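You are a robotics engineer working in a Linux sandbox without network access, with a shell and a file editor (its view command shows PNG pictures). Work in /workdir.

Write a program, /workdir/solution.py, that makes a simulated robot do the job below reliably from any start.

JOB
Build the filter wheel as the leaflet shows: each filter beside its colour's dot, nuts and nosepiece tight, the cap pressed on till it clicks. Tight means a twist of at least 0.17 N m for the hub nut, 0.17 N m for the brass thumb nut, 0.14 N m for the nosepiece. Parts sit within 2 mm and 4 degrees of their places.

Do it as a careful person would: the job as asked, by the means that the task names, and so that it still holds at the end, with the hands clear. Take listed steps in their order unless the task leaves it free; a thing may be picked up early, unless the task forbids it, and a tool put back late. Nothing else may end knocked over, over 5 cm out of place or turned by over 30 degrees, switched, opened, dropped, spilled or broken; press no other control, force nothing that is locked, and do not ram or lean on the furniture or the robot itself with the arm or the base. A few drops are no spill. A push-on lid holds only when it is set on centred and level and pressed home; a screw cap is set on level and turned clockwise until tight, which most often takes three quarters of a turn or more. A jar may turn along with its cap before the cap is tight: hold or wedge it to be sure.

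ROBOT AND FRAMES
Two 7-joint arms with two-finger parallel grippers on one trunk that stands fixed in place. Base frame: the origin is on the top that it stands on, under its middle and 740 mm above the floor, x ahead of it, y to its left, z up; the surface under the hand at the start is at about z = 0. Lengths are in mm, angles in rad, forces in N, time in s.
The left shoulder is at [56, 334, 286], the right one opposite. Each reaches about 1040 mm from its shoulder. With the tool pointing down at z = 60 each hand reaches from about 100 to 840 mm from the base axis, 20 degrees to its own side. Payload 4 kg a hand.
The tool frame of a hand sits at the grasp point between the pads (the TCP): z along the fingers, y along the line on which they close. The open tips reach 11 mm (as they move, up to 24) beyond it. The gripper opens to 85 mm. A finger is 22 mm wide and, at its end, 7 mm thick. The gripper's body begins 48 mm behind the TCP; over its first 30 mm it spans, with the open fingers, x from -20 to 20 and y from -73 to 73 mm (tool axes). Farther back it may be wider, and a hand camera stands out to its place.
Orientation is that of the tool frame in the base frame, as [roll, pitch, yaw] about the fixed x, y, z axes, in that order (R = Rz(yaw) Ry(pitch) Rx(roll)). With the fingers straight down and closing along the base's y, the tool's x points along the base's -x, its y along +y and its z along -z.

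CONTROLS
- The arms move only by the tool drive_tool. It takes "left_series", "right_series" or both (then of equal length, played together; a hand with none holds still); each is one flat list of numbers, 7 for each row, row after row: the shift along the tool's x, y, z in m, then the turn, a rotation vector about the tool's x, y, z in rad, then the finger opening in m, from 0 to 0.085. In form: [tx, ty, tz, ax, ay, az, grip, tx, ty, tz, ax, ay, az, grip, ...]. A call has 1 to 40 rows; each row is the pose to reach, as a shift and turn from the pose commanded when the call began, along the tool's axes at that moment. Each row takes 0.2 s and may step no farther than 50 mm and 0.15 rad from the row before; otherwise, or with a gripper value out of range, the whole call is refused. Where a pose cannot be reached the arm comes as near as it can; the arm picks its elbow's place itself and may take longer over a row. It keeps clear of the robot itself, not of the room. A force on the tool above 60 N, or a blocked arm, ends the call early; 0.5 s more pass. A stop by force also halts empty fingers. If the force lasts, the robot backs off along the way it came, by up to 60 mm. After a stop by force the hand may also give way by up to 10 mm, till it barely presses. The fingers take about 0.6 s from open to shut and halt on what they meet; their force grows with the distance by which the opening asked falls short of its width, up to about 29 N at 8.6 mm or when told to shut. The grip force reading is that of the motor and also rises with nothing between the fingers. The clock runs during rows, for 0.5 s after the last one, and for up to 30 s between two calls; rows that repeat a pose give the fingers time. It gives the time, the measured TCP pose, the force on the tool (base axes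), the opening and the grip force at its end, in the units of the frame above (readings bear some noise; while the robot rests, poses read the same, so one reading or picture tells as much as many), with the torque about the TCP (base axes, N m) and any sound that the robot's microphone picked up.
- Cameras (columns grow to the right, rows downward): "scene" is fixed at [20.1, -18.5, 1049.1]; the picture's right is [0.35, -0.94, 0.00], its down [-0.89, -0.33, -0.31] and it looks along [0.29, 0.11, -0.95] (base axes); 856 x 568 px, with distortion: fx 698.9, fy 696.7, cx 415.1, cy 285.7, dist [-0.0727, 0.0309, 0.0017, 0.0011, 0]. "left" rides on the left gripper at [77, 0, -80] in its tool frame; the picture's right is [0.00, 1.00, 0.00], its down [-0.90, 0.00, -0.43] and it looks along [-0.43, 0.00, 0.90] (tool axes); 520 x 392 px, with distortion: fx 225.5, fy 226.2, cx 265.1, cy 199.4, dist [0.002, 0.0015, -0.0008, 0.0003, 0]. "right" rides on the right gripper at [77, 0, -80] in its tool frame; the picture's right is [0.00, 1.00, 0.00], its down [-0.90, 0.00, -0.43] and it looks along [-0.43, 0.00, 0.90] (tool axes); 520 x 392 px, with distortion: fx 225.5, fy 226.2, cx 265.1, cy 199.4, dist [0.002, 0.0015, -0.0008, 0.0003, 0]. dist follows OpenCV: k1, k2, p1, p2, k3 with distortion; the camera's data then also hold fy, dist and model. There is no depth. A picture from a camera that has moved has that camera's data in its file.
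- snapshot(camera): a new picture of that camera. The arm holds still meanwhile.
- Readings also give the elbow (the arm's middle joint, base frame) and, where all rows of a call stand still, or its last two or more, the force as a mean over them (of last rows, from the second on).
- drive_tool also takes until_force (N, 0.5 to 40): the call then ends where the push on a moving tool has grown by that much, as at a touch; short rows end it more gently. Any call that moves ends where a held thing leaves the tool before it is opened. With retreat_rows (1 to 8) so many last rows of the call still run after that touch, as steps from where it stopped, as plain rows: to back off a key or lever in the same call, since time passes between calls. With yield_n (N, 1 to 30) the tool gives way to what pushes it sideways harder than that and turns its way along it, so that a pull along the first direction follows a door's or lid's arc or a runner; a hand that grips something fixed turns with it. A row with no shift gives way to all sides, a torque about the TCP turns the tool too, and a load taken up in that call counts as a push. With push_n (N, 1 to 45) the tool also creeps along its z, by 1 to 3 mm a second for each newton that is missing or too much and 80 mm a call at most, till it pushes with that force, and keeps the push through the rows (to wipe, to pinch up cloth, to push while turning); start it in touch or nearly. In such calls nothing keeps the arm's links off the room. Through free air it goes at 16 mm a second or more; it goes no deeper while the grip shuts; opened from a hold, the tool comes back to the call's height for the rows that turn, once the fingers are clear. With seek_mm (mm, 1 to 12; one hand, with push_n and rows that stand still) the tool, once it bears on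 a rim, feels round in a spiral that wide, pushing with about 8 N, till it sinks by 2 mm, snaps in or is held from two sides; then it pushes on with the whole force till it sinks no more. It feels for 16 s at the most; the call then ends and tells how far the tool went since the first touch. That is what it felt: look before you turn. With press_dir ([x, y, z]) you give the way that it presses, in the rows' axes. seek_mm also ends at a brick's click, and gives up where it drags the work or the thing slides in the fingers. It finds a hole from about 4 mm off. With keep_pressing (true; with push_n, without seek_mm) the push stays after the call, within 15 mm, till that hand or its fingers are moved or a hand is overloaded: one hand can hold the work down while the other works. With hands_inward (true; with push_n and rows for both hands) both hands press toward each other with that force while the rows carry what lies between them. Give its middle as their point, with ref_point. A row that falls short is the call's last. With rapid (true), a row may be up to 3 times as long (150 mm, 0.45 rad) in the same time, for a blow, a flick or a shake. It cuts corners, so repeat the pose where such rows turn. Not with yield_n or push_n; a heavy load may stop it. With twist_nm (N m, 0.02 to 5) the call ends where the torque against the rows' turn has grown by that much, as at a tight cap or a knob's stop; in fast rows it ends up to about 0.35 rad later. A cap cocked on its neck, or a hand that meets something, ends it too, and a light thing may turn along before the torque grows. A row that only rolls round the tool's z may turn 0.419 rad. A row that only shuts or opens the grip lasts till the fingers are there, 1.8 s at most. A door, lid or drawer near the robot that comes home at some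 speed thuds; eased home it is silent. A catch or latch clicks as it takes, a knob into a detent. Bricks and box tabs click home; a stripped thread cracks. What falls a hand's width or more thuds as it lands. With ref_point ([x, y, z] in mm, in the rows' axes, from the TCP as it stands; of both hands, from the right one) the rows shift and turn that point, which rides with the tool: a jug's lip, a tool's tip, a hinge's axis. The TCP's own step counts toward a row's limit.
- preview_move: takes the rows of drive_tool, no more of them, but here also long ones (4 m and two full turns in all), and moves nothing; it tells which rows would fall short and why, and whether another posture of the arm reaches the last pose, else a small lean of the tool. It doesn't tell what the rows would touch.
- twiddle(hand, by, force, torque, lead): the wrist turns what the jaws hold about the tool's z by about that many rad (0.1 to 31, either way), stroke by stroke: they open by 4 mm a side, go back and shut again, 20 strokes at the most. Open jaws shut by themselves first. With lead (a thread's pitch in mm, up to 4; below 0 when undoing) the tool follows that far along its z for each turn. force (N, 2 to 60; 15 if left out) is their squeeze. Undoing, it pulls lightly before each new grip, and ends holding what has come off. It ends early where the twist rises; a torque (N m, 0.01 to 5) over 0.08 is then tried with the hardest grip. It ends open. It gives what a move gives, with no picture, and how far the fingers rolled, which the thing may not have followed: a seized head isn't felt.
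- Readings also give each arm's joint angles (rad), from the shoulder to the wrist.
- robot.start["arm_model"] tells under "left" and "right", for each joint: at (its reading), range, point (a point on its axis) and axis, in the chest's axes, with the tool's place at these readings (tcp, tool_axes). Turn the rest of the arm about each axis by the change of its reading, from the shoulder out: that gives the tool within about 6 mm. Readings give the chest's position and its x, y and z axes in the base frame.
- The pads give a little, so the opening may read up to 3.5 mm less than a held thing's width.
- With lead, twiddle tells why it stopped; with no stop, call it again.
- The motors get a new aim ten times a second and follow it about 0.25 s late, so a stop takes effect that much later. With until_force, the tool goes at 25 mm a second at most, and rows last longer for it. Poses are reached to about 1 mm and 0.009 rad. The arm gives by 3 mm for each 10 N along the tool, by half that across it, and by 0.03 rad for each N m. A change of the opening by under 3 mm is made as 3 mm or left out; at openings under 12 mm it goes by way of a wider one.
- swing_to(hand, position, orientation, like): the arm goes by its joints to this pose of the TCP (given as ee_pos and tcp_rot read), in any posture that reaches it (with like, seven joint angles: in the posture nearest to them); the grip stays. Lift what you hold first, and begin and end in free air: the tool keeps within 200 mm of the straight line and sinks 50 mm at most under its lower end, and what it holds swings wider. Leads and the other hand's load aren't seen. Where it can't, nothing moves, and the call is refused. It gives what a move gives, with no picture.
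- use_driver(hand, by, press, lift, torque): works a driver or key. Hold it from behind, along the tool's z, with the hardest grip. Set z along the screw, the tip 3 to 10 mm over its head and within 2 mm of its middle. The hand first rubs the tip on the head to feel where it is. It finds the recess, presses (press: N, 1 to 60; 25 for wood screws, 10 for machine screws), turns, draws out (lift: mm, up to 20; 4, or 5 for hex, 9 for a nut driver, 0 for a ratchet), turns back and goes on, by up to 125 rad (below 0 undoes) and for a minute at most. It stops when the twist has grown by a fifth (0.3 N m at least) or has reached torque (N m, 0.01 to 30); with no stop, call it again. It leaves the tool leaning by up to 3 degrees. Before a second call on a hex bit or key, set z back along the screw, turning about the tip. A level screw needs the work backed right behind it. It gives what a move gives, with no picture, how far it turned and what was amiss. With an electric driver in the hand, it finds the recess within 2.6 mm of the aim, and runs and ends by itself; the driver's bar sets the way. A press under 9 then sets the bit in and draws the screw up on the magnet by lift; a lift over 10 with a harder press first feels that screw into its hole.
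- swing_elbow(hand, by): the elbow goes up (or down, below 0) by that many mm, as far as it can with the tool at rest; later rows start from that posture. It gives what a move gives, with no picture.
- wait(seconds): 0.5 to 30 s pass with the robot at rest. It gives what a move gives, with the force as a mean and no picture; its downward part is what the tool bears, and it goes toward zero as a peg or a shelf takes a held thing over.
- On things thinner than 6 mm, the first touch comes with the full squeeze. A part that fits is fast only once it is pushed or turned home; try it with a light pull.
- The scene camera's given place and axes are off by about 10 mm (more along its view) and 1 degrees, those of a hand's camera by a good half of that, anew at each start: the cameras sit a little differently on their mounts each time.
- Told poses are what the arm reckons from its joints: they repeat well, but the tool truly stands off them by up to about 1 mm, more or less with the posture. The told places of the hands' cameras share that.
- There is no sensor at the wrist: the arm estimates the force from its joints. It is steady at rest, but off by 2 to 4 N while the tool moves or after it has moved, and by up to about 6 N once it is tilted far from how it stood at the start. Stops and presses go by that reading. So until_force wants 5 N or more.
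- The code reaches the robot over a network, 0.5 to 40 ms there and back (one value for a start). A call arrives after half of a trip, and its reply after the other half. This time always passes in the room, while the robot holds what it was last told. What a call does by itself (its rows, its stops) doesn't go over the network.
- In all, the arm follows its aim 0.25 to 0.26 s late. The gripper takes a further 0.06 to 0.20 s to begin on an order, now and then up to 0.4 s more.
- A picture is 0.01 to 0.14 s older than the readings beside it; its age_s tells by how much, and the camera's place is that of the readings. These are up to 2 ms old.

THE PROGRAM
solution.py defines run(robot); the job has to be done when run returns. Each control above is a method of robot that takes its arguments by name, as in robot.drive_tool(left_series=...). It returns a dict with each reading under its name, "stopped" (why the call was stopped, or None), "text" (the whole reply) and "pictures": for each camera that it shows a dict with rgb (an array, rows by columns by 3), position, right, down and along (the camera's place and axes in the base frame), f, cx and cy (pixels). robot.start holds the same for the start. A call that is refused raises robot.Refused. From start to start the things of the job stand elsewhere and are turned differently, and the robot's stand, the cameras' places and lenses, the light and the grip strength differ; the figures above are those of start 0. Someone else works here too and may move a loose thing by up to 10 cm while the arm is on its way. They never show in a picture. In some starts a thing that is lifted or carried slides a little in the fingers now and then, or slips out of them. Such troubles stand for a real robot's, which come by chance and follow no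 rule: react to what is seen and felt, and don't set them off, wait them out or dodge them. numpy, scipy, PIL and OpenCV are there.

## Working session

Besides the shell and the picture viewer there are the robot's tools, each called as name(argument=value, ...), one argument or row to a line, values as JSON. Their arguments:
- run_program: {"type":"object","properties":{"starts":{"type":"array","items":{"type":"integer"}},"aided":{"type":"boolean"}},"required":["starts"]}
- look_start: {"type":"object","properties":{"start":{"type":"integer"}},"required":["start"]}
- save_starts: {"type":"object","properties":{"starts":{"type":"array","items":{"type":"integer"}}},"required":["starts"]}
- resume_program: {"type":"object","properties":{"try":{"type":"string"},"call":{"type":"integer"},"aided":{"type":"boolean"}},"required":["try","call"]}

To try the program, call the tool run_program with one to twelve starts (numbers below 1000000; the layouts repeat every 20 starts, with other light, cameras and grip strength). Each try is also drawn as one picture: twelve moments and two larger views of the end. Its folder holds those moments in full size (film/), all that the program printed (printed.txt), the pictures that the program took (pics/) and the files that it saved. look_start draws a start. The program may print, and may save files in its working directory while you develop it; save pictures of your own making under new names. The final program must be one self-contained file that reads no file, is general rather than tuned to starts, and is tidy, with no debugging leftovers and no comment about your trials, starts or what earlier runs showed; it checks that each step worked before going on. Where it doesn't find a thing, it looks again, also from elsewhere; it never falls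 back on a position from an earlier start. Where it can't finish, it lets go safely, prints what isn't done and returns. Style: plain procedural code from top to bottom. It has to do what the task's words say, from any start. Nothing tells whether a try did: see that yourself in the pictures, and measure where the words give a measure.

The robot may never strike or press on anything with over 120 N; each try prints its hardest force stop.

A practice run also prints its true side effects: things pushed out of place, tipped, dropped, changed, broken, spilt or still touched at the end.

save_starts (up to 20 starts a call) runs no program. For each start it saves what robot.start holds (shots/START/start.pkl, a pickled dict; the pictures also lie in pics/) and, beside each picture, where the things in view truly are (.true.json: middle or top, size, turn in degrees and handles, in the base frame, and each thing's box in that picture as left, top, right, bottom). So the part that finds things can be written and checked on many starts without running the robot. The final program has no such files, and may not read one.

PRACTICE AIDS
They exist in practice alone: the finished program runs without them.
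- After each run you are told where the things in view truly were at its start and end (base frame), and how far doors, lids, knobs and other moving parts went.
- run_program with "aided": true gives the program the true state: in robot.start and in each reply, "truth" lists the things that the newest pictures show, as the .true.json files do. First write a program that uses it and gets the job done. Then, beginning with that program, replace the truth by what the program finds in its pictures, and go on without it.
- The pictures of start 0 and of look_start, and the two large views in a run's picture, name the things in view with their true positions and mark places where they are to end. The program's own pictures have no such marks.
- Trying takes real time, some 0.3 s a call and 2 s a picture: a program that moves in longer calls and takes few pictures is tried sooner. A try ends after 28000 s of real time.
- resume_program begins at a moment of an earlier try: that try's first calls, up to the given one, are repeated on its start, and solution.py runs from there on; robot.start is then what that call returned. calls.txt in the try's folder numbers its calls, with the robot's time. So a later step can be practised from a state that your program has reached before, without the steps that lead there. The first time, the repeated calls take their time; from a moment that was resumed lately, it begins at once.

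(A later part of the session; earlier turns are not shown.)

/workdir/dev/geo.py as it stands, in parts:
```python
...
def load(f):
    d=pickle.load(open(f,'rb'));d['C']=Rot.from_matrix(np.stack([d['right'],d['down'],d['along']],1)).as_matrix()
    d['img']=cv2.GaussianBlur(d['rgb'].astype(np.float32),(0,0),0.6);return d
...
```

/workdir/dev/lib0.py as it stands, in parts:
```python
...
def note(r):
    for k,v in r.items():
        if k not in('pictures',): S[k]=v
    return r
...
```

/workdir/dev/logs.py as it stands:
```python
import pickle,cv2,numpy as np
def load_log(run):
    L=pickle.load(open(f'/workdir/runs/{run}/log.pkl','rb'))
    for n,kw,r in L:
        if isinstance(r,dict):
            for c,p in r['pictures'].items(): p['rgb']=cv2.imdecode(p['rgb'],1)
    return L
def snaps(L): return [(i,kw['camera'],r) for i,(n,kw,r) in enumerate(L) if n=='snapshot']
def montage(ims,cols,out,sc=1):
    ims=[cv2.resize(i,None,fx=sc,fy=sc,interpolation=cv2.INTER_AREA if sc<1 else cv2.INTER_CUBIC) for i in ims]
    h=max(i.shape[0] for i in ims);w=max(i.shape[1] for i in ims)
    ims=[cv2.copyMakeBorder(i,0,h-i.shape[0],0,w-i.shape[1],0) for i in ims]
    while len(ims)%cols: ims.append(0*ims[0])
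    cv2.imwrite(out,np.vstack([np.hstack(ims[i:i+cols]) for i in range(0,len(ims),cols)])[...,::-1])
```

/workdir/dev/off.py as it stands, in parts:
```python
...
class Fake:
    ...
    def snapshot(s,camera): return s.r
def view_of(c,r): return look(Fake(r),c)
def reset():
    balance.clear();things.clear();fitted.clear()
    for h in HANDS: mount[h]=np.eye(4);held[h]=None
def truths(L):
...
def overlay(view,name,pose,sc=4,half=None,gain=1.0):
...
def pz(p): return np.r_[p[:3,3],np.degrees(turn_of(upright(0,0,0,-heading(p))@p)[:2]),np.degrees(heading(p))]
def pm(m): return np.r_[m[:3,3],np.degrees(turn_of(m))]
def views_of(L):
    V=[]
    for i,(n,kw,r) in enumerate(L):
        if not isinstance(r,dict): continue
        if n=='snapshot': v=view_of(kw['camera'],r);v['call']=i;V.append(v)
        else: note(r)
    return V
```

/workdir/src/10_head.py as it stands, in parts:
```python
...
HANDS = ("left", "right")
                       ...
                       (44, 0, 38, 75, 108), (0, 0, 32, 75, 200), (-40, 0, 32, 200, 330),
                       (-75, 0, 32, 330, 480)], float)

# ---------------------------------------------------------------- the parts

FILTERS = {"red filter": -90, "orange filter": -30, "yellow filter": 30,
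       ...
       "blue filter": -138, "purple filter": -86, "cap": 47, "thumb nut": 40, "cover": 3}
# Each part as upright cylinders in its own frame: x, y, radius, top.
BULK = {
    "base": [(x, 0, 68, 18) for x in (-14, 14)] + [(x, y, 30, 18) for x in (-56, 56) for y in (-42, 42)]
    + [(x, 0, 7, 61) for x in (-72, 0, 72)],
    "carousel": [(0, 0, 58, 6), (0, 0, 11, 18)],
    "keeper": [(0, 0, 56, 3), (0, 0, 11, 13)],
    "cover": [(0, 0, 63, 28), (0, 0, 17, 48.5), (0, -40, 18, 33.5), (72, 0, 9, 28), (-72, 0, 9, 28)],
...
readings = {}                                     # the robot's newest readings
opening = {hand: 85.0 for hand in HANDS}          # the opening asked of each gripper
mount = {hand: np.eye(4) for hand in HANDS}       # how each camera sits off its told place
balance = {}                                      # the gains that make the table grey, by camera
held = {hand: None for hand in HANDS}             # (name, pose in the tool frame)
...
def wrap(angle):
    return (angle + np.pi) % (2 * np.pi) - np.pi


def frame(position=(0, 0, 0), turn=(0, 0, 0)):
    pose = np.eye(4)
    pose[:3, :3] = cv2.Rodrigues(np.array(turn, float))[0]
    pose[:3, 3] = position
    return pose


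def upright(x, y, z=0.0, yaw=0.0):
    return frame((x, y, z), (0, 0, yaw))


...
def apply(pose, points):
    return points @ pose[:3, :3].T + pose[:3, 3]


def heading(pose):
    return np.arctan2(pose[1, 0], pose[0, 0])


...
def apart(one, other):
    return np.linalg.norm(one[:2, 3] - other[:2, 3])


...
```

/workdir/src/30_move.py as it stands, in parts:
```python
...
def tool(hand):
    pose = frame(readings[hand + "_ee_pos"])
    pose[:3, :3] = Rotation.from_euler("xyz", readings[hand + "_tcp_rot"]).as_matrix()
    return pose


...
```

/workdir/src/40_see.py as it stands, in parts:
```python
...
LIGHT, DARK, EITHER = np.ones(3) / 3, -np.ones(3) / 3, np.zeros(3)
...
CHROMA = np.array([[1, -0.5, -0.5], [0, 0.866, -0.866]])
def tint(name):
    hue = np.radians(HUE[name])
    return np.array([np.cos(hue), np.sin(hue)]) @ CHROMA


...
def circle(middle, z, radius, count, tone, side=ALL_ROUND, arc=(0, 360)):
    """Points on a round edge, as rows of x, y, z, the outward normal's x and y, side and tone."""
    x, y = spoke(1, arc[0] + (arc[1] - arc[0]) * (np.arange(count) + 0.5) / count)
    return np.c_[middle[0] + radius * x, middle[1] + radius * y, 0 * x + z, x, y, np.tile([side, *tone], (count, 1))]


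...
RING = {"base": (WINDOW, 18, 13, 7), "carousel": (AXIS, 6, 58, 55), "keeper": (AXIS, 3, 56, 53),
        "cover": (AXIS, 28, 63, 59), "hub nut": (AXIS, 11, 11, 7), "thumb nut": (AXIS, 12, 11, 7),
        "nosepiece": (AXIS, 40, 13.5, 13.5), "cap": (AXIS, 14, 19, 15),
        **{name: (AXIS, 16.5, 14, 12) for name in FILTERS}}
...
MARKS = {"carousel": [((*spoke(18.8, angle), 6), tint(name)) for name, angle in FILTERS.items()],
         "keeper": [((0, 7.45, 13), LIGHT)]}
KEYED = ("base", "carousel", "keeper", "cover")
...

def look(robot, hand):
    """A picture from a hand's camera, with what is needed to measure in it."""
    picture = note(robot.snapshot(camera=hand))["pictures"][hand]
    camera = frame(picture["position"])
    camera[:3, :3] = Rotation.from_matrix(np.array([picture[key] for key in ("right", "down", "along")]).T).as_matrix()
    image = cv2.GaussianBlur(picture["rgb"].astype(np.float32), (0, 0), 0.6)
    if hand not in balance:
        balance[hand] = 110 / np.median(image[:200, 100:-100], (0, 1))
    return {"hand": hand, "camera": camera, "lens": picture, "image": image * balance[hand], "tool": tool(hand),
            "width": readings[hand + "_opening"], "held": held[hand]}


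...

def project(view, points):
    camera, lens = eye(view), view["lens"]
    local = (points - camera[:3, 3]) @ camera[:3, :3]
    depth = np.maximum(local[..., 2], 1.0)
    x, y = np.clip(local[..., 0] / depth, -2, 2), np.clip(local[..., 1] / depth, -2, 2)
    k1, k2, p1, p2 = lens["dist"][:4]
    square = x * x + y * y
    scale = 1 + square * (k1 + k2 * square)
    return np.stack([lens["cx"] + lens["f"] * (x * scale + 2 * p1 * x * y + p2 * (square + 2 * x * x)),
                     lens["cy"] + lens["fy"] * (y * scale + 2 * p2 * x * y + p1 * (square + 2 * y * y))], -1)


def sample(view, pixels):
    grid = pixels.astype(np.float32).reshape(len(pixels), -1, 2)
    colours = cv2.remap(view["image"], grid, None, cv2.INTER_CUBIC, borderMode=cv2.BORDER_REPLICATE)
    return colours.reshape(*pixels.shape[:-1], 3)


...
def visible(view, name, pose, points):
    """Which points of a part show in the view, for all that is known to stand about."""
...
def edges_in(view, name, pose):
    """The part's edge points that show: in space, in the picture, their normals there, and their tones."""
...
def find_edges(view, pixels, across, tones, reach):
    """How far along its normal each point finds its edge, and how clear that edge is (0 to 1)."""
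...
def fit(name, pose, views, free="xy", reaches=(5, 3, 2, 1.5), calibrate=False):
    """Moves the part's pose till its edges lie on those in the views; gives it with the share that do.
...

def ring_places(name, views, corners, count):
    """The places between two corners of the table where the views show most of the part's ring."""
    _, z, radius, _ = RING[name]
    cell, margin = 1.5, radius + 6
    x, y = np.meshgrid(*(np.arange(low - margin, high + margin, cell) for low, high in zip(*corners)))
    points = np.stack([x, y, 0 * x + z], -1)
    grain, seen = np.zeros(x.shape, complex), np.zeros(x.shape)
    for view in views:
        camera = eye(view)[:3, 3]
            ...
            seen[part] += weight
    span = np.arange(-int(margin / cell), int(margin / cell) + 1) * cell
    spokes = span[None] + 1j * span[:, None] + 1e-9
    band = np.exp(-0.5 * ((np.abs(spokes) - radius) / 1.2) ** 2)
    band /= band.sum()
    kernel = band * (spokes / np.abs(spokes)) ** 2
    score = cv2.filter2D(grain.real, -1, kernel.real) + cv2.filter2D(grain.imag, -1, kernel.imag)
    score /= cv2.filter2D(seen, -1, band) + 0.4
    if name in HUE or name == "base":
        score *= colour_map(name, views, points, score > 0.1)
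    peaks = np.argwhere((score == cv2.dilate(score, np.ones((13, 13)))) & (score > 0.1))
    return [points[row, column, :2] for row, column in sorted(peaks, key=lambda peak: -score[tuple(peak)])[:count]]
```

```bash
cd /workdir && cat > dev/t6.py <<'E'
exec(open('dev/off.py').read())
import pickle
for s in range(6):
    d=pickle.load(open(f'shots/{s}/start.pkl','rb'));note(d)
    print([pm(np.linalg.inv(tool(h))@view_of(h,d)['camera']) for h in HANDS])
L=load_log('008_start25');V=views_of(L)
for n,kw,r in L[:14]:
    print(n,r.get('time_s'),r.get('left_ee_pos'),r.get('left_tcp_rot'),[ (p['position']) for p in r['pictures'].values()] if n=='snapshot' else '')
E
python3 dev/t6.py | head -30; cat dev/e5.py dev/lib0.py
```

```text
[array([ 77.9 ,  -0.3 , -81.1 , -20.04, -19.98,  88.41]), array([ 77.6 ,  -0.88, -81.1 , -20.09, -19.99,  88.31])]
[array([ 78.  ,   0.47, -81.  , -19.84, -19.88,  88.44]), array([ 77.74,  -0.12, -81.16, -19.88, -19.88,  88.44])]
[array([ 76.3 ,  -0.9 , -81.4 , -20.04, -19.9 ,  88.41]), array([ 75.94,  -0.22, -81.05, -20.05, -19.93,  88.45])]
[array([ 78.14,   0.53, -81.36, -19.91, -20.02,  88.36]), array([ 77.8 ,  -0.42, -81.5 , -19.9 , -20.01,  88.36])]
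[array([ 77.9 ,   0.06, -81.  , -19.95, -19.98,  88.37]), array([ 77.6 ,  -0.19, -80.9 , -19.92, -19.95,  88.46])]
[array([ 79.4 ,   0.37, -79.7 , -19.89, -19.96,  88.43]), array([ 77.86,  -0.3 , -81.14, -19.96, -20.03,  88.35])]
start 0.0 [542.6, 26.0, 341.5] [3.141, -0.002, 3.141] 
swing_to 7.3 [329.6, 380.2, 200.0] [3.14, 0.0, 0.002] 
swing_to 14.1 [329.8, 380.1, 200.0] [3.14, 0.002, 0.0] 
drive_tool 17.6 [330.5, 379.6, 200.0] [-3.138, -0.001, -1.572] 
snapshot None None None [array([329.7, 301.9, 281.1])]
drive_tool 19.4 [329.9, 240.2, 199.6] [-3.14, 0.002, -1.569] 
snapshot None None None [array([329.9, 162.2, 280.5])]
drive_tool 21.1 [329.9, 99.9, 199.9] [-3.14, 0.003, -1.569] 
snapshot None None None [array([329.6,  21.9, 281. ])]
drive_tool 22.8 [329.0, -40.3, 200.4] [3.133, -0.003, -1.569] 
snapshot None None None [array([ 329.4, -117.7,  281.8])]
drive_tool 25.6 [226.6, -95.3, 99.9] [-3.142, 0.0, -2.73] 
swing_elbow 26.9 [226.7, -95.3, 99.9] [-3.142, 0.0, -2.728] 
snapshot None None None [array([ 156.1, -127. ,  180.8])]
def run(robot):
    np.set_printoptions(precision=2,suppress=True,linewidth=160)
    note(robot.start);load_arms(robot.start)
    def rep(h,tag,r):
        q=r[h+'_joint angles'];_,_,P,_=fk(h,q)
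        print(tag,r['time_s'],r[h+'_ee_pos'],np.array(q),'sw %.0f'%np.degrees(swivel(P)),r[h+'_elbow'],r['stopped'])
        return abs(np.degrees(swivel(P)))
    def sw(h,p,R):
        q,e=ik(h,np.array(p,float),R)
        return note(robot.swing_to(hand=h,position=[float(v) for v in p],orientation=[float(v) for v in Rot.from_matrix(R).as_euler('xyz')],like=[float(v) for v in q]))
    h='right'
    sw('left',[330,400,280],down(0))
    for c,yaws in (([320,-353,150],[0,-.4,-.8,-1.2,-1.6]),([320,-353,50],[0,.4,.8,1.2,1.6,2]),([320,-353,50],[0,-.4,-.8,-1.2,-1.6]),([400,-300,60],np.arange(0,3,.4)),([400,-300,60],-np.arange(0,3,.4))):
        p0,_=pose(h);goto(robot,h,[p0[0],p0[1],max(p0[2],150)])
        rep(h,'SW',sw(h,[c[0],c[1],150],down(0)))
        for y in yaws:
            if rep(h,f'yaw {y:.1f}',goto(robot,h,c,down(y)))>35: break
        else:
            if c[2]==150:
                for z in (125,100,75,50):
                    if rep(h,'dn',goto(robot,h,[c[0],c[1],z]))>35:break
            for i in range(2): rep(h,'hold',goto(robot,h,pose(h)[0],hold=10))
import numpy as np, cv2, pickle
from scipy.spatial.transform import Rotation as Rot
S={}
def note(r):
    for k,v in r.items():
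        if k not in('pictures',): S[k]=v
    return r
def pose(h):
    return np.array(S[h+'_ee_pos'],float), Rot.from_euler('xyz',S[h+'_tcp_rot']).as_matrix()
def down(yaw):
    "fingers down; the camera (tool +x) points to world direction yaw"
    c,s=np.cos(yaw),np.sin(yaw)
    return np.array([[c,s,0],[s,-c,0],[0,0,-1.]])
GRIP={'left':0.085,'right':0.085}
def goto(robot,h,p,R=None,grip=None,step=40,astep=0.14,hold=0,**kw):
    p0,R0=pose(h)
    if R is None: R=R0
    if grip is not None: GRIP[h]=grip/1000
    d=R0.T@(np.array(p,float)-p0); rv=Rot.from_matrix(R0.T@R).as_rotvec()
    n=max(1,int(np.ceil(max(np.linalg.norm(d)/step,np.linalg.norm(rv)/astep))))
    rows=[]
    for i in list(range(1,n+1))+[n]*hold:
        rows+=list(d*i/n/1000)+list(rv*i/n)+[GRIP[h]]
    r=note(robot.drive_tool(**{h+'_series':[float(x) for x in rows]},**kw))
    return r
CAMP=np.array([77,0,-80.]); 
def look_pose(target,dirn,dist,up):
    "tool pose whose camera looks along dirn at target, picture's up near `up`"
    a=np.array(dirn,float);a/=np.linalg.norm(a)
    dn=-np.array(up,float);dn-=a*(a@dn);dn/=np.linalg.norm(dn)
    rt=np.cross(dn,a)
    Cw=np.stack([rt,dn,a],1)
    Ct=np.stack([[0,1,0],[-0.9026,0,-0.4307],[-0.4307,0,0.9026]],1)
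    R=Rot.from_matrix(Cw@Ct.T).as_matrix()
    c=np.array(target)-a*dist
    return c-R@CAMP,R
N=[0]
def snap(robot,h,name=None):
    r=note(robot.snapshot(camera=h))
    p=r['pictures'][h]
    if name:
        d=dict(p); d['truth']=r.get('truth'); d['pose']=pose(h) if h!='scene' else None; d['opening']=S.get(h+'_opening')
        pickle.dump(d,open(name+'.pkl','wb'))
    return p
```

```bash
cd /workdir && cat > dev/t6.py <<'E'
exec(open('dev/off.py').read())
for run in ('008_start25','008_start31'):
    reset();L=load_log(run);V=views_of(L)
    for v in V: print(v['hand'],v['tool'][:3,3],round(np.degrees(heading(v['tool']))),v['camera'][:3,3]-apply(v['tool'],np.array([77,0,-80.])))
E
python3 dev/t6.py
```

```text
left [330.5 379.6 200. ] -90 [-0.42 -0.78  1.02]
left [329.9 240.2 199.6] -90 [-0.01 -0.84  1.05]
left [329.9  99.9 199.9] -90 [-0.31 -0.76  1.33]
left [329.  -40.3 200.4] -90 [-0.43 -0.64  1.17]
left [226.7 -95.3  99.9] -156 [-0.11 -0.72  0.9 ]
left [196.2 -42.8  99.7] -70 [-0.1  -0.68  1.2 ]
left [ 217.8 -100.8  190.4] -70 [-0.21 -0.81  0.9 ]
left [ 207.9 -101.9   99.2] 15 [-0.72 -0.99  1.2 ]
right [ 330.  -380.7  200.1] 90 [ 0.51 -0.7   1.12]
right [ 329.4 -239.2  199.6] 90 [ 0.27 -0.72  1.11]
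right [ 329.9 -100.3  200.2] 90 [ 0.84 -0.56  0.87]
right [330.6  39.8 199.9] 90 [ 0.13 -0.7   0.9 ]
right [ 225.1 -105.9  100. ] 142 [ 0.78 -0.8   0.91]
right [ 183.  -149.9   99.5] 56 [ 0.64 -0.9   1.2 ]
right [217.6 -99.9 190.7] 56 [ 0.59 -0.84  1.1 ]
right [208.6 -95.7  99.5] -30 [ 0.59 -0.57  1.05]
left [330.3 379.9 199.9] -90 [0.94 0.82 1.62]
left [329.7 239.5 200.3] -90 [1.19 0.72 1.52]
left [330.5 100.6 200.7] -90 [0.49 0.72 1.22]
left [329.7 -39.8 199.8] -90 [0.75 0.72 1.12]
left [230.2 122.1 100.5] -139 [1.2  0.45 1.27]
left [187.7 163.4 100. ] -54 [1.06 0.46 1.5 ]
left [223.5 115.  190.2] -53 [1.06 0.62 1.15]
left [214.3 109.3 100.1] 32 [0.91 0.52 1.2 ]
right [ 329.8 -380.2  200.4] 90 [0.04 0.7  1.39]
right [ 330.7 -239.8  200.6] 90 [0.04 1.   1.2 ]
right [329.9 -99.4 199.4] 90 [0.24 0.54 1.35]
right [331.   39.6 201. ] 90 [0.21 0.84 1.47]
right [232.1 111.1 100.6] 156 [-0.01  0.84  1.35]
right [202.3  58.5 100.3] 70 [-0.19  1.28  1.07]
right [222.2 115.  189.4] 70 [0.26 0.86 1.55]
right [214.1 118.2 100. ] -16 [0.11 0.91 1.1 ]
```

```bash
cd /workdir && cat > dev/t6.py <<'E'
exec(open('dev/off.py').read())
NOM=None
for mode in (0,1,2):
  dev=[];err=[]
  for run in ('008_start25','008_start31','008_start22','008_start34'):
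    reset();L=load_log(run);V=views_of(L);T=truths(L)
    b=[p for n,p in T if n=='base'][0]
    if NOM is None:
        NOM=frame((77,0,-80));NOM[:3,:3]=Rotation.from_matrix([(np.linalg.inv(v['tool'])@v['camera'])[:3,:3] for v in V]).mean().as_matrix();print(NOM)
    for v in V:
        if mode==1: v['camera']=v['tool']@NOM
        if mode==2: v['camera'][:3,3]=(v['tool']@NOM)[:3,3]
    for k,h in enumerate(HANDS):
        vs=V[8*k+4:8*k+8]
        p,q=fit('base',b,vs,'xy',(14,10,6,4,2,1.5,1.5),True);err.append((pz(p)-pz(b))[:2])
        for v in vs:
            p1,q1=fit('base',p,[v],'xy',(2,1.5,1.5));dev.append(pz(p1)-pz(p))
        dev2=[pz(fit('base',p,[v],'xy',(3,2,1.5,1.5))[0])-pz(p) for v in V[8*k+1:8*k+4]]
  print(mode,np.std(dev,0),np.array(err).ravel())
E
python3 dev/t6.py
```

```text
[[  0.    -0.9   -0.43  77.  ]
 [  1.     0.     0.     0.  ]
 [ -0.    -0.43   0.9  -80.  ]
 [  0.     0.     0.     1.  ]]
0 [0.06 0.08 0.   0.   0.   0.04] [-0.77  0.04  0.22 -0.19  0.92  0.26 -0.    0.67  0.48 -0.79  1.13 -0.95  1.02  0.83  1.13  0.76]
1 [0.08 0.07 0.   0.   0.   0.04] [-0.47  0.84 -0.31  0.29 -0.03 -0.1  -0.11 -0.23  0.31  0.32  0.38  0.23  0.4   0.49  1.19  0.36]
2 [0.1  0.08 0.   0.   0.   0.05] [-0.39  0.99 -0.43  0.49 -0.15 -0.2  -0.12 -0.23  0.46  0.05  0.79 -0.13  0.18  0.31  1.04  0.05]
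```

```bash
cd /workdir && python3 - <<'E'
s=open('src/40_see.py').read()
old=s[s.index("def look(robot, hand):"):s.index("def project(")]
new='''def told_mount(hand, picture):
    camera = frame(picture["position"])
    camera[:3, :3] = Rotation.from_matrix(np.array([picture[key] for key in ("right", "down", "along")]).T).as_matrix()
    return np.linalg.inv(tool(hand)) @ camera


def look(robot, hand):
    """A picture from a hand's camera, with what is needed to measure in it."""
    picture = robot.snapshot(camera=hand)["pictures"][hand]
    image = cv2.GaussianBlur(picture["rgb"].astype(np.float32), (0, 0), 0.6)
    if hand not in mount:
        mount[hand] = told_mount(hand, picture)
        balance[hand] = 110 / np.median(image[:200, 100:-100], (0, 1))
    return {"hand": hand, "lens": picture, "image": image * balance[hand].astype(np.float32), "tool": tool(hand),
            "width": readings[hand + "_opening"], "held": held[hand]}


def eye(view):
    return view["tool"] @ mount[view["hand"]]


'''
s=s.replace(old,new)
s=s.replace('''    if name in HUE or name == "base":
        score *= colour_map(name, views, points, score > 0.1)
''','')
s+='''

def colours_at(name, pose, views, points):
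    points = apply(pose, points)
    return np.vstack([sample(view, project(view, points))[visible(view, name, pose, points)] for view in views])


def has_colour(name, place, views):
    """Whether the ring at this place has the part's colour, or none if the part is grey."""
    middle, z, _, radius = RING[name]
    pose = upright(*(place - middle))
    colours = colours_at(name, pose, views, circle(middle, z, radius, 24, EITHER)[:, :3])
    if len(colours) < 6:
        return False
    chroma = colours @ CHROMA.T / (colours.mean(1)[:, None] + 20)
    strong = np.linalg.norm(chroma, axis=1) > 0.2
    if name not in HUE:
        return strong.mean() < 0.25
    hue, leeway = HUE[name]
    misses = wrap(np.arctan2(chroma[:, 1], chroma[:, 0]) - np.radians(hue))
    return strong.mean() > 0.3 and abs(np.median(misses[strong])) < np.radians(leeway)


def recognise(name, place, views, free):
    """The part's pose if its ring lies at this place, and the share of its edges that the views bear out."""
    turns = np.radians(np.arange(0, 60 if name in MARKS else 360, 10)) if name in KEYED else [0]
    poses = [upright(*place, 0, turn) @ np.linalg.inv(upright(*RING[name][0])) for turn in turns]
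    reaches = (7, 3, 1.5) if name in KEYED else (3, 2, 1.5)
    pose, share = max((fit(name, pose, views, free, reaches) for pose in poses), key=lambda result: result[1])
    if name in MARKS:
        poses = [pose @ upright(0, 0, 0, turn) for turn in np.arange(6) * np.pi / 3]
        pose = max(poses, key=lambda pose: marks_match(name, pose, views))
        pose, share = fit(name, pose, views, free, (2, 1.5))
    return pose, share


def marks_match(name, pose, views):
    return sum((colours_at(name, pose, views, np.array([point])) @ tone).sum() for point, tone in MARKS[name])


def find(name, views, corners=TABLE, free="xy"):
    """The poses at which the views show such a part, with their scores, the best first."""
    places = [place for place in ring_places(name, views, corners) if has_colour(name, place, views)]
    found = [recognise(name, place, views, free) for place in places[:2 if name in KEYED else 8]]
    return sorted(found, key=lambda result: -result[1])
'''
s=s.replace("def ring_places(name, views, corners, count):","def ring_places(name, views, corners):").replace("[:count]]","[:40]]")
s=s.replace('''    hue = np.radians(HUE[name])
''','''    hue = np.radians(HUE[name][0])
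''')
open('src/40_see.py','w').write(s)
s=open('src/10_head.py').read()
old=s[s.index('HUE = {'):s.index('# Each part as upright')]
s=s.replace(old,'''# The hues of the coloured parts (of the base: its window) and their leeway, in degrees.
HUE = {"red filter": (2, 10), "orange filter": (23, 11), "yellow filter": (48, 13), "green filter": (123, 30),
       "blue filter": (-138, 24), "purple filter": (-86, 24), "cap": (48, 13), "thumb nut": (42, 18),
       "cover": (3, 12), "base": (-125, 25)}
''')
s=s.replace("mount = {hand: np.eye(4) for hand in HANDS}       # how each camera sits off its told place","mount = {}                                        # each camera's pose in its tool frame")
s=s.replace("# ---------------------------------------------------------------- the parts\n","# The corners of the stretch of table on which parts are looked for.\nTABLE = ((20, -620), (700, 620))\n\n# ---------------------------------------------------------------- the parts\n")
s=s.replace("-75, 0, 32, 330, 480)], float)\n\n#","-75, 0, 32, 330, 480)], float)\n#")
open('src/10_head.py','w').write(s)
s=open('dev/off.py').read()
s=s.replace("for h in HANDS: mount[h]=np.eye(4);held[h]=None","mount.clear()\n    for h in HANDS: held[h]=None")
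open('dev/off.py','w').write(s)
E
cat > dev/t7.py <<'E'
exec(open('dev/off.py').read())
for run in sys.argv[1:]:
    reset();L=load_log(run);V=views_of(L);T=truths(L);print(run)
    b=[p for n,p in T if n=='base'][0];t=time.time()
    sv=V[:4]+V[8:12]
    print(' base:',[[(round(q,2),round(apart(p,b))) for p,q in find('base',[v],free='xyz')] for v in sv],round(time.time()-t,1))
    for k,h in enumerate(HANDS): p,q=fit('base',b,V[8*k+4:8*k+8],'xy',(14,10,6,4,2,1.5,1.5),True)
    for name in BULK:
        t=time.time();F=find(name,sv);o=[]
        for p,q in F:
            d=[(apart(p,tp),np.degrees(wrap(heading(p)-heading(tp)))) for n,tp in T if n==name];d=min(d) if d else (999,0)
            o.append('%.2f'%q+('*(%.1f'%d[0]+(',%.0f)'%d[1] if name in KEYED else ')') if d[0]<6 else '@%d,%d'%tuple(p[:2,3])))
        print('  %-14s %.1fs'%(name,time.time()-t),*o)
E
python3 dev/t7.py 008_start25 008_start31 008_start22 008_start34 2>&1 | sed 's/np.float64//g'
```

```text
008_start25
 base: [[(0.26, 317)], [(0.19, 376)], [(0.3, 392)], [(0.93, 4)], [], [(0.68, 8)], [(0.87, 4)], []] 3.1
  base           3.7s 0.85*(0.6,0) 0.18@115,271
  carousel       2.0s 0.89*(0.2,-0) 0.08@211,-281
  keeper         1.9s 0.98*(0.4,-0) 0.14@441,50
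  cover          3.9s 0.67*(1.1,0) 0.12@617,-245
  hub nut        1.7s 0.61*(0.3) 0.44@410,37 0.42@451,51 0.41@418,77 0.36@440,11 0.34@484,63 0.32@456,90 0.32@477,24
  thumb nut      1.7s 0.59*(1.2) 0.58*(1.2) 0.23@286,108 0.20@620,-173 0.18@623,-11 0.15@627,-48 0.14@65,518 0.13@585,-272
  nosepiece      1.8s 0.76*(0.6) 0.42@452,-148 0.23@582,-129 0.22@191,-84 0.21@444,57 0.16@466,65 0.09@376,-348 0.07@615,-105
  cap            1.8s 0.50*(1.8) 0.21@295,105 0.14@387,-351 0.14@439,-324 0.12@635,-52 0.03@61,525
  red filter     1.8s 0.47*(0.6) 0.17@621,-168 0.14@578,-273 0.10@571,-98 0.09@464,-149 0.04@571,-23
  orange filter  1.8s 0.75*(0.3) 0.10@612,-8
  yellow filter  1.7s 0.74*(0.6) 0.42@549,-392 0.24@625,-51 0.21@378,-352 0.19@444,-323 0.05@65,515
  green filter   1.7s 0.64*(0.5)
  blue filter    1.7s 0.55*(0.6)
  purple filter  1.7s 0.51*(0.4)
008_start31
 base: [[(0.45, 187)], [(0.92, 6), (0.29, 229)], [(0.96, 6), (0.24, 227)], [(0.97, 4)], [], [], [], [(0.83, 7)]] 3.5
  base           3.9s 0.84*(0.4,-0) 0.19@281,331
  carousel       2.0s 0.97*(0.5,-1) 0.07@308,-79
  keeper         1.9s 0.90*(0.6,0) 0.31@484,527
  cover          3.6s 0.78*(0.6,0) 0.10@603,82
  hub nut        1.5s 0.57*(1.3) 0.36@451,502 0.29@519,509 0.29@487,485 0.25@601,398 0.23@447,542 0.21@343,-59 0.17@584,151
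  thumb nut      1.6s 0.53*(0.7) 0.49*(1.3) 0.26@633,170 0.23@443,-159 0.20@256,331 0.14@459,-161 0.11@590,-49
  nosepiece      1.5s 0.84*(0.8) 0.33@494,490 0.29@470,471 0.22@629,0 0.19@437,514 0.18@241,152 0.18@22,-11 0.13@556,68
  cap            1.4s 0.47*(0.7) 0.20@641,168 0.16@258,322 0.12@430,-322 0.09@296,-249 0.05@624,162
  red filter     1.4s 0.68*(0.5) 0.18@626,59 0.17@656,46 0.11@521,46 0.08@575,115
  orange filter  1.4s 0.65*(0.2) 0.17@583,-55
  yellow filter  1.4s 0.65*(0.7) 0.42@631,170 0.35@444,-158 0.14@419,-326 0.12@292,-247
  green filter   1.4s 0.51*(0.5)
  blue filter    1.4s 0.71*(0.5) 0.30@235,152
  purple filter  1.4s 0.59*(2.0)
008_start22
 base: [[(0.51, 242)], [(0.28, 312)], [(0.96, 4), (0.21, 298)], [(0.85, 4)], [], [], [(0.87, 4)], [(0.96, 5)]] 3.5
  base           4.1s 0.88*(0.5,-0) 0.16@249,297
  carousel       2.2s 0.98*(0.8,-1) 0.08@208,-178
  keeper         2.1s 0.95*(0.8,0) 0.13@430,208
  cover          4.0s 0.80*(0.5,-0) 0.36@402,-171
  hub nut        1.6s 0.60*(0.7) 0.37@392,191 0.36@424,167 0.35@396,230 0.30@432,247 0.29@459,183 0.25@464,224 0.17@173,-186
  thumb nut      1.7s 0.59*(1.1) 0.48*(1.0) 0.38@176,226 0.35@162,1 0.24@510,-349 0.21@498,-357 0.12@535,-151 0.04@630,-25
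  nosepiece      1.7s 0.70*(0.2) 0.40@364,-178 0.25@450,216 0.23@22,0 0.23@635,172 0.20@405,-3 0.19@384,184 0.17@447,180
  cap            1.6s 0.57*(1.1) 0.16@239,-464 0.10@185,220
  red filter     1.6s 0.61*(0.5) 0.15@596,-187 0.13@529,-155 0.08@525,15 0.06@366,-199
  orange filter  1.6s 0.64*(0.9)
  yellow filter  1.7s 0.57*(0.9) 0.38@504,-350 0.19@235,-462 0.14@185,-288 0.08@629,-18
  green filter   1.7s 0.48*(1.2)
  blue filter    1.7s 0.55*(0.5)
  purple filter  1.7s 0.61*(0.6)
008_start34
 base: [[(0.22, 363)], [(0.15, 427)], [(0.25, 426)], [(0.75, 11)], [], [(0.63, 3)], [(0.97, 4)], [(0.97, 2)]] 3.7
  base           4.1s 0.56*(0.9,1) 0.15@399,306
  carousel       2.1s 0.94*(0.5,-0) 0.11@415,-473
  keeper         2.1s 0.95*(2.2,0) 0.10@442,152
  cover          3.8s 0.54*(0.9,0) 0.10@651,-27
  hub nut        1.7s 0.45*(1.6) 0.45@447,157 0.39@403,152 0.32@426,119 0.31@421,188 0.27@481,157 0.27@459,189 0.21@464,122
  thumb nut      1.6s 0.54*(0.7) 0.53*(2.2) 0.34@401,412 0.17@621,108 0.10@589,-143 0.06@618,142
  nosepiece      1.7s 0.70*(0.6) 0.45@420,-214 0.19@440,149 0.19@612,133 0.18@229,-406 0.18@551,-11 0.16@302,-113 0.15@464,157
  cap            1.6s 0.38*(1.3) 0.21@400,402 0.16@214,-408 0.09@323,-284 0.06@630,110
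  red filter     1.6s 0.64*(1.2) 0.33@623,-41 0.20@625,59 0.08@570,29 0.04@568,102 0.03@428,-221 0.03@469,-223
  orange filter  1.6s 0.53*(1.2) 0.08@581,-143 0.08@617,100
  yellow filter  1.6s 0.66*(0.5) 0.39@470,-363 0.31@477,-365 0.21@217,-411 0.16@312,-283
  green filter   1.6s 0.45*(0.4)
  blue filter    1.6s 0.57*(0.6)
  purple filter  1.6s 0.45*(0.4)
```

```bash
cd /workdir && ls runs/005_start2/*.pkl | xargs -n1 basename | tr '\n' ' ' && cat >> dev/off.py <<'E'
def old_view(f,hand):
    d=pickle.load(open(f,'rb'));T=np.eye(4);T[:3,3]=d['pose'][0];T[:3,:3]=d['pose'][1]
    readings.update({hand+'_ee_pos':T[:3,3],hand+'_tcp_rot':Rotation.from_matrix(T[:3,:3]).as_euler('xyz'),hand+'_opening':d['opening']})
    return view_of(hand,{'pictures':{hand:d}})
def old_views(tag,hand): return [old_view(f,hand) for f in sorted(glob.glob(f'/workdir/runs/005_start2/{tag}?.pkl'))]
E
cat > dev/t8.py <<'E'
exec(open('dev/off.py').read())
reset()
f=old_views('filtL','left');nut=old_views('nutR','right');cap=old_views('capR','right');nose=old_views('noseL','left');cov=old_views('covL','left')
b=upright(410,36,0,np.radians(3))
for h,t in (('left','baseL'),('right','baseR')): print(fit('base',b,old_views(t,h),'xy',(14,10,6,4,2,1.5,1.5),True)[1])
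ims=[]
for name,vs,p in (('purple filter',f,upright(334,175)),('hub nut',nut,upright(320,-353)),('cap',cap,upright(502,-352)),('nosepiece',nose,upright(407,377)),('cover',cov,upright(404,-190,0,np.radians(-99)))):
    p,q=fit(name,p,vs,'xyz');print(name,pz(p),q,[round(fit(name,p,[v],'xy',(2,1.5))[1],2) for v in vs])
    ims+=[overlay(v,name,p,400,gain=1.3) for v in (vs*2)[:4]]
montage(ims,4,'v/a.png')
E
python3 dev/t8.py
```

```text
baseL0.pkl baseL1.pkl baseL2.pkl baseL3.pkl baseL4.pkl baseL5.pkl baseL6.pkl baseR0.pkl baseR1.pkl baseR2.pkl baseR3.pkl baseR4.pkl baseR5.pkl baseR6.pkl capR0.pkl capR1.pkl capR2.pkl capR3.pkl carL0.pkl carL1.pkl carL2.pkl carL3.pkl carL4.pkl carL5.pkl carL6.pkl covL0.pkl covL1.pkl covL2.pkl covL3.pkl covL4.pkl covL5.pkl covL6.pkl covR0.pkl covR1.pkl covR2.pkl covR3.pkl covR4.pkl covR5.pkl covR6.pkl filtL0.pkl filtL1.pkl filtL2.pkl filtL3.pkl keepL0.pkl keepL1.pkl keepL2.pkl keepL3.pkl keepL4.pkl keepL5.pkl keepL6.pkl noseL0.pkl noseL1.pkl noseL2.pkl noseL3.pkl nutR0.pkl nutR1.pkl nutR2.pkl nutR3.pkl 0.9330049335921032
0.8790624275309765
purple filter [334.16 174.36  -1.41   0.     0.     0.  ] 0.5506887936435583 [0.53, 0.53, 0.52, 0.55]
hub nut [ 319.48 -353.14   -2.81    0.      0.      0.  ] 0.6372738079376815 [0.62, 0.68, 0.67, 0.64]
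cap [ 501.79 -351.4    -2.05    0.      0.      0.  ] 0.7254438094540429 [0.86, 0.92, 0.77, 0.79]
nosepiece [406.63 376.79  -0.08   0.     0.     0.  ] 0.8479323138112891 [0.75, 0.85, 0.79, 0.86]
cover [ 402.88 -189.92   -0.06    0.      0.    -99.11] 0.879971513122674 [0.9, 0.91, 0.85, 0.9, 0.92, 0.9, 0.85]
```

View /workdir/v/a.png

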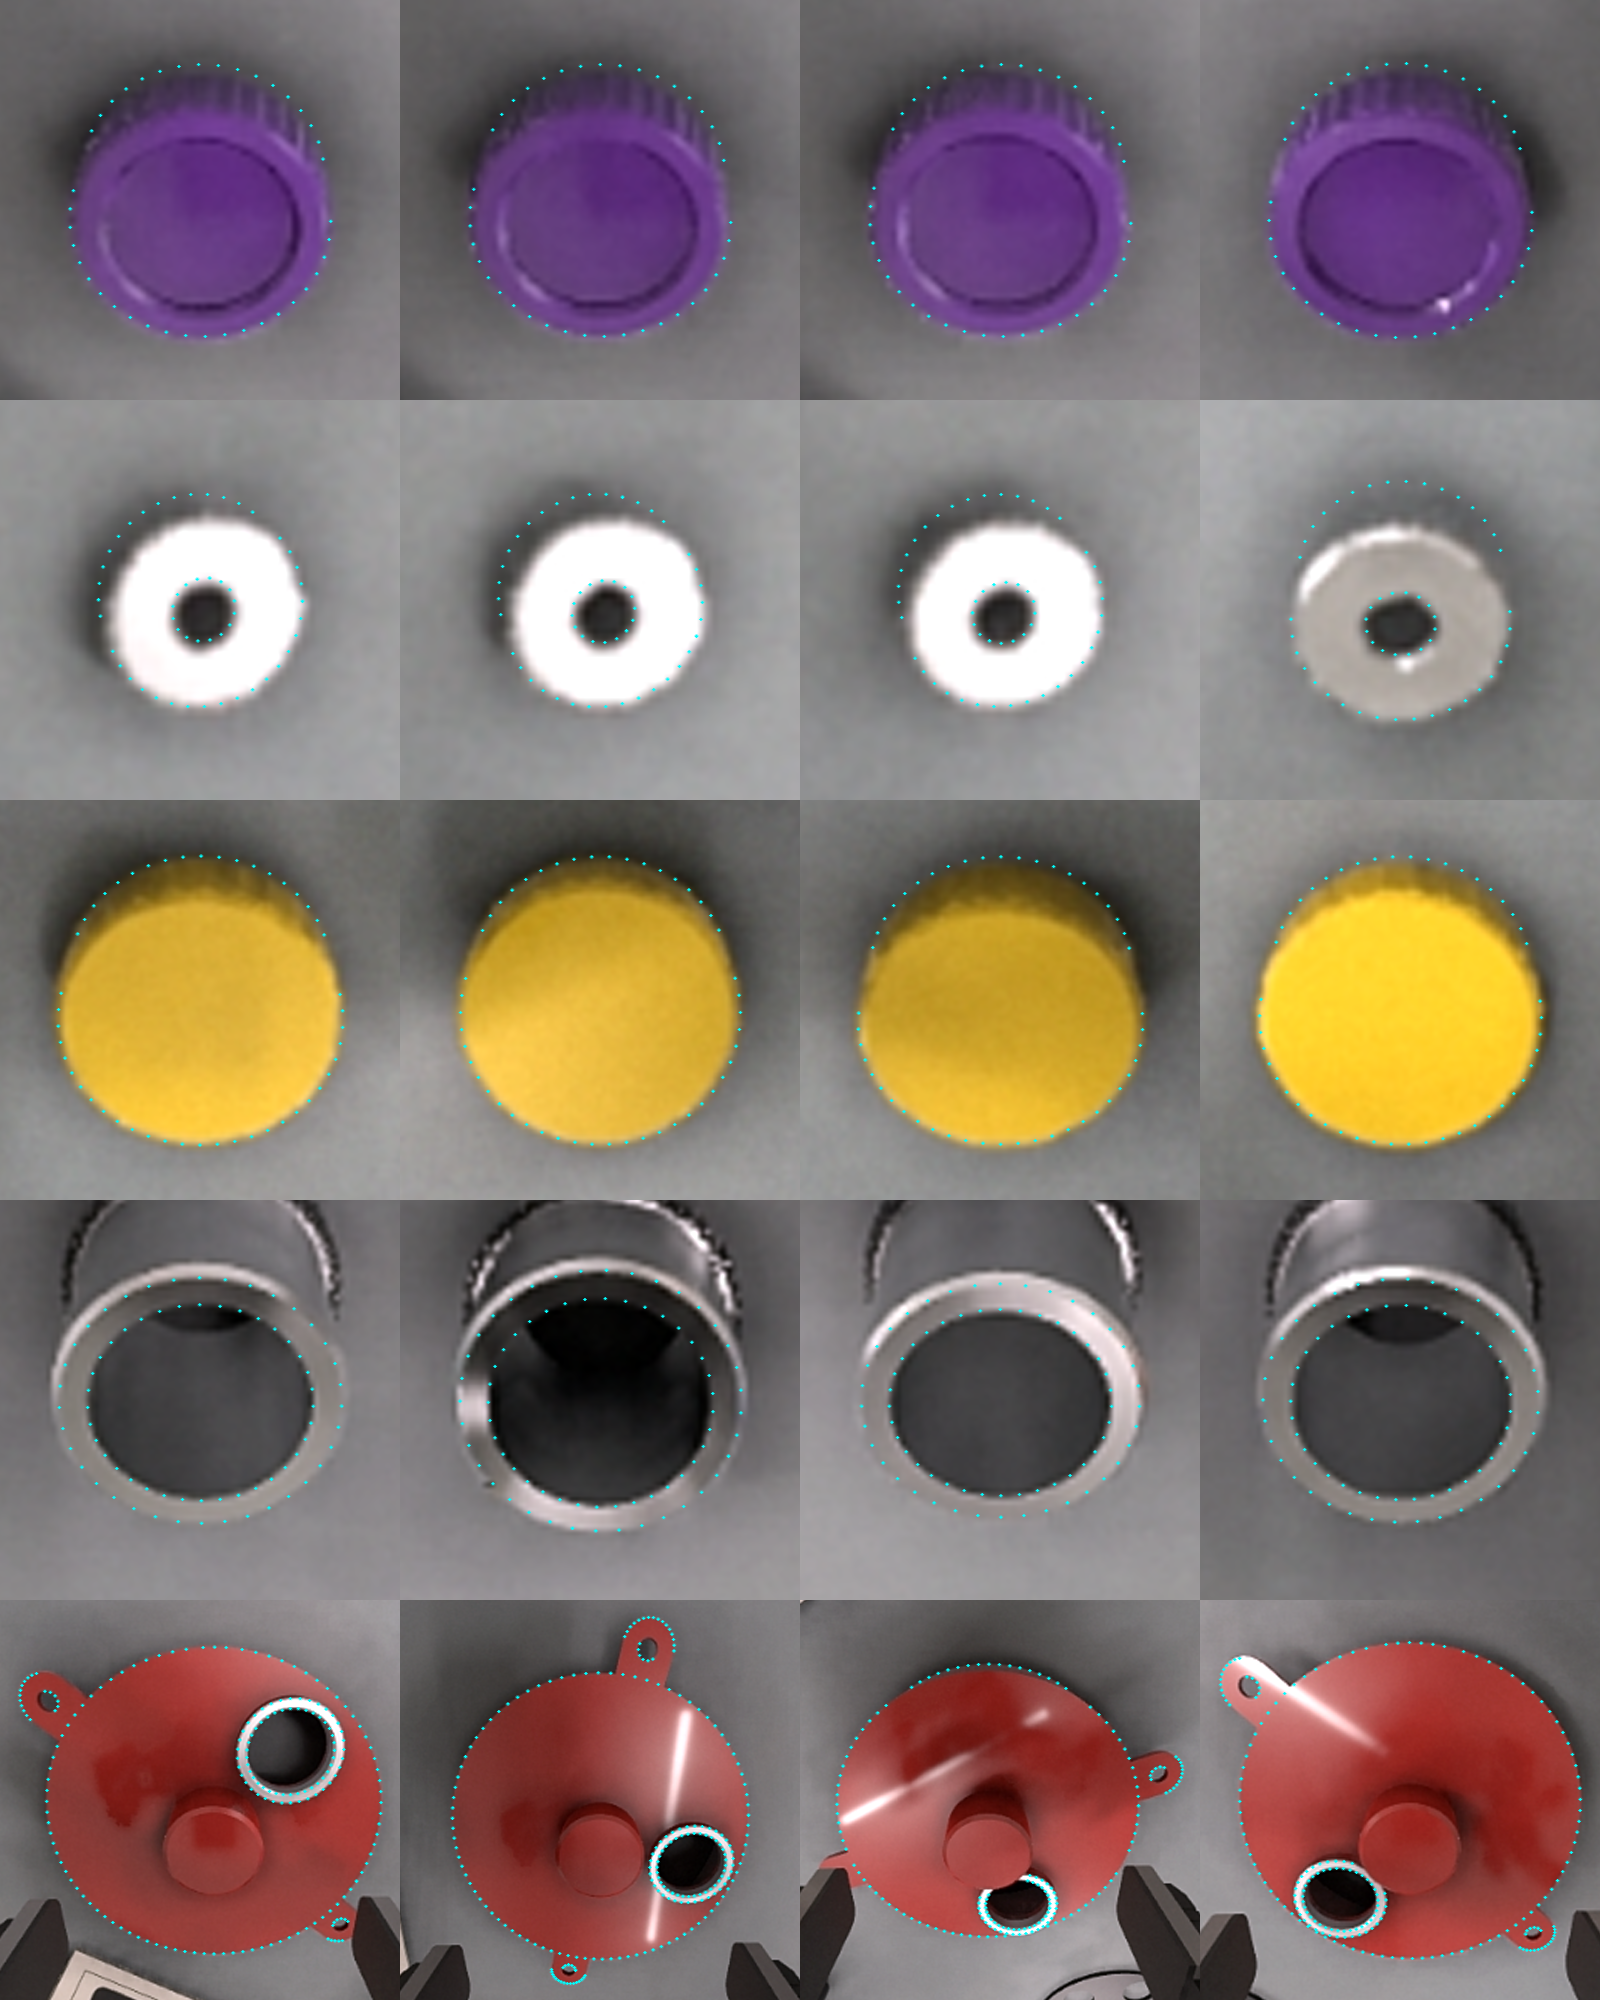

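```bash
cd /workdir && cat > dev/t8.py <<'E'
exec(open('dev/off.py').read())
reset()
f=old_views('filtL','left');nut=old_views('nutR','right');cap=old_views('capR','right');nose=old_views('noseL','left');cov=old_views('covL','left')
b=upright(410,36,0,np.radians(3))
for h,t in (('left','baseL'),('right','baseR')): print(fit('base',b,old_views(t,h),'xy',(14,10,6,4,2,1.5,1.5),True)[1])
def resid(name,p,vs):
    o=[];w=[]
    for v in vs:
        P,uv,n,t=edges_in(v,name,p)
        if len(P)>5: a,c=find_edges(v,uv,n,t,2);o+=list(a[c>.3])
    return np.median(np.abs(o)),np.mean(np.clip(o,-.6,.6))
def scan(name,vs,p,mk,rs):
    for r in rs:
        EDGES[name]=mk(r);q=fit(name,p,vs,'xyz',(4,3,2,1.5,1.5));print(name,r,pz(q[0])[:3],round(q[1],2),np.array(resid(name,q[0],vs)),np.array([fit(name,q[0],[v],'xyz',(2,1.5,1.5))[0][2,3] for v in vs]))
scan('purple filter',f,upright(334,175),lambda r:circle(AXIS,16.5,r,40,tint('purple filter')),(13.2,13.5,13.8,14))
scan('cap',cap,upright(502,-352),lambda r:circle(AXIS,14,r,40,tint('cap')),(18.2,18.5,18.8,19))
scan('hub nut',nut,upright(320,-353),lambda r:circle(AXIS,11,r,40,EITHER),(10.4,10.7,11,11.3))
scan('hub nut',nut,upright(320,-353),lambda r:circle(AXIS,11,r,40,DARK),(2.9,3.2,3.5))
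scan('nosepiece',nose,upright(407,377),lambda r:circle(AXIS,40,r,40,DARK),(11.6,11.8,12,12.2))
scan('nosepiece',nose,upright(407,377),lambda r:circle(AXIS,40,r,40,LIGHT),(15,15.3,15.6,15.9))
E
python3 dev/t8.py
```

```text
0.9330049335921032
0.8790624275309765
purple filter 13.2 [334.14 174.3    0.1 ] 0.56 [0.46 0.34] [3.74 3.7  3.7  3.98]
purple filter 13.5 [334.07 174.29  -0.51] 0.8 [0.3  0.22] [1.14 0.99 1.04 1.25]
purple filter 13.8 [334.11 174.42  -0.98] 0.87 [ 0.22 -0.08] [-1.53 -1.72 -1.73 -1.34]
purple filter 14 [334.11 174.48  -1.32] 0.77 [ 0.38 -0.24] [-3.39 -3.51 -3.51 -3.18]
cap 18.2 [ 502.01 -351.6    -0.72] 0.59 [0.41 0.31] [2.64 2.88 2.28 3.89]
cap 18.5 [ 501.94 -351.51   -1.28] 0.73 [0.39 0.27] [0.86 0.79 0.12 1.75]
cap 18.8 [ 501.83 -351.45   -1.85] 0.83 [0.27 0.1 ] [-1.36 -1.35 -1.73 -0.4 ]
cap 19 [ 501.78 -351.46   -2.27] 0.88 [ 0.28 -0.02] [-2.56 -2.89 -3.08 -1.83]
hub nut 10.4 [ 319.54 -352.85   -1.65] 0.96 [ 0.21 -0.04] [-4.4  -4.26 -4.29  1.66]
hub nut 10.7 [ 319.42 -352.93   -2.01] 0.87 [ 0.37 -0.32] [-10.44 -10.01 -10.21  -2.21]
hub nut 11 [ 319.36 -353.24   -2.87] 0.62 [ 0.55 -0.38] [-16.49 -15.93 -15.95  -6.14]
hub nut 11.3 [ 319.16 -353.43   -3.65] 0.44 [ 0.76 -0.32] [-22.01 -21.36 -21.14 -10.02]
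hub nut 2.9 [ 319.55 -352.74   -1.2 ] 0.62 [0.62 0.5 ] [11.17 11.19 11.14 11.68]
hub nut 3.2 [ 319.61 -352.84   -1.58] 0.94 [0.33 0.29] [9.41 8.48 7.82 3.49]
hub nut 3.5 [ 319.63 -352.91   -1.43] 0.97 [ 0.16 -0.05] [-0.6  -1.7  -2.48 -5.25]
nosepiece 11.6 [406.73 376.79   0.34] 0.75 [0.46 0.39] [2.83 2.61 3.05 3.25]
nosepiece 11.8 [406.67 376.81   0.04] 0.95 [0.2  0.19] [1.04 0.65 1.25 1.28]
nosepiece 12 [406.63 376.79  -0.11] 0.94 [ 0.17 -0.12] [-0.74 -1.32 -0.53 -0.67]
nosepiece 12.2 [406.55 376.75  -0.37] 0.84 [ 0.41 -0.36] [-2.52 -3.29 -2.32 -2.63]
nosepiece 15 [407.65 377.11  -0.95] 0.34 [0.59 0.25] [4.74 4.74 3.58 5.02]
nosepiece 15.3 [407.27 376.98  -0.99] 0.42 [0.57 0.31] [2.72 2.49 1.55 2.77]
nosepiece 15.6 [406.75 376.81  -1.36] 0.66 [0.42 0.28] [ 0.67  0.24 -0.47  0.53]
nosepiece 15.9 [406.64 376.82  -1.49] 0.71 [ 0.19 -0.1 ] [-1.32 -2.   -2.54 -1.7 ]
```

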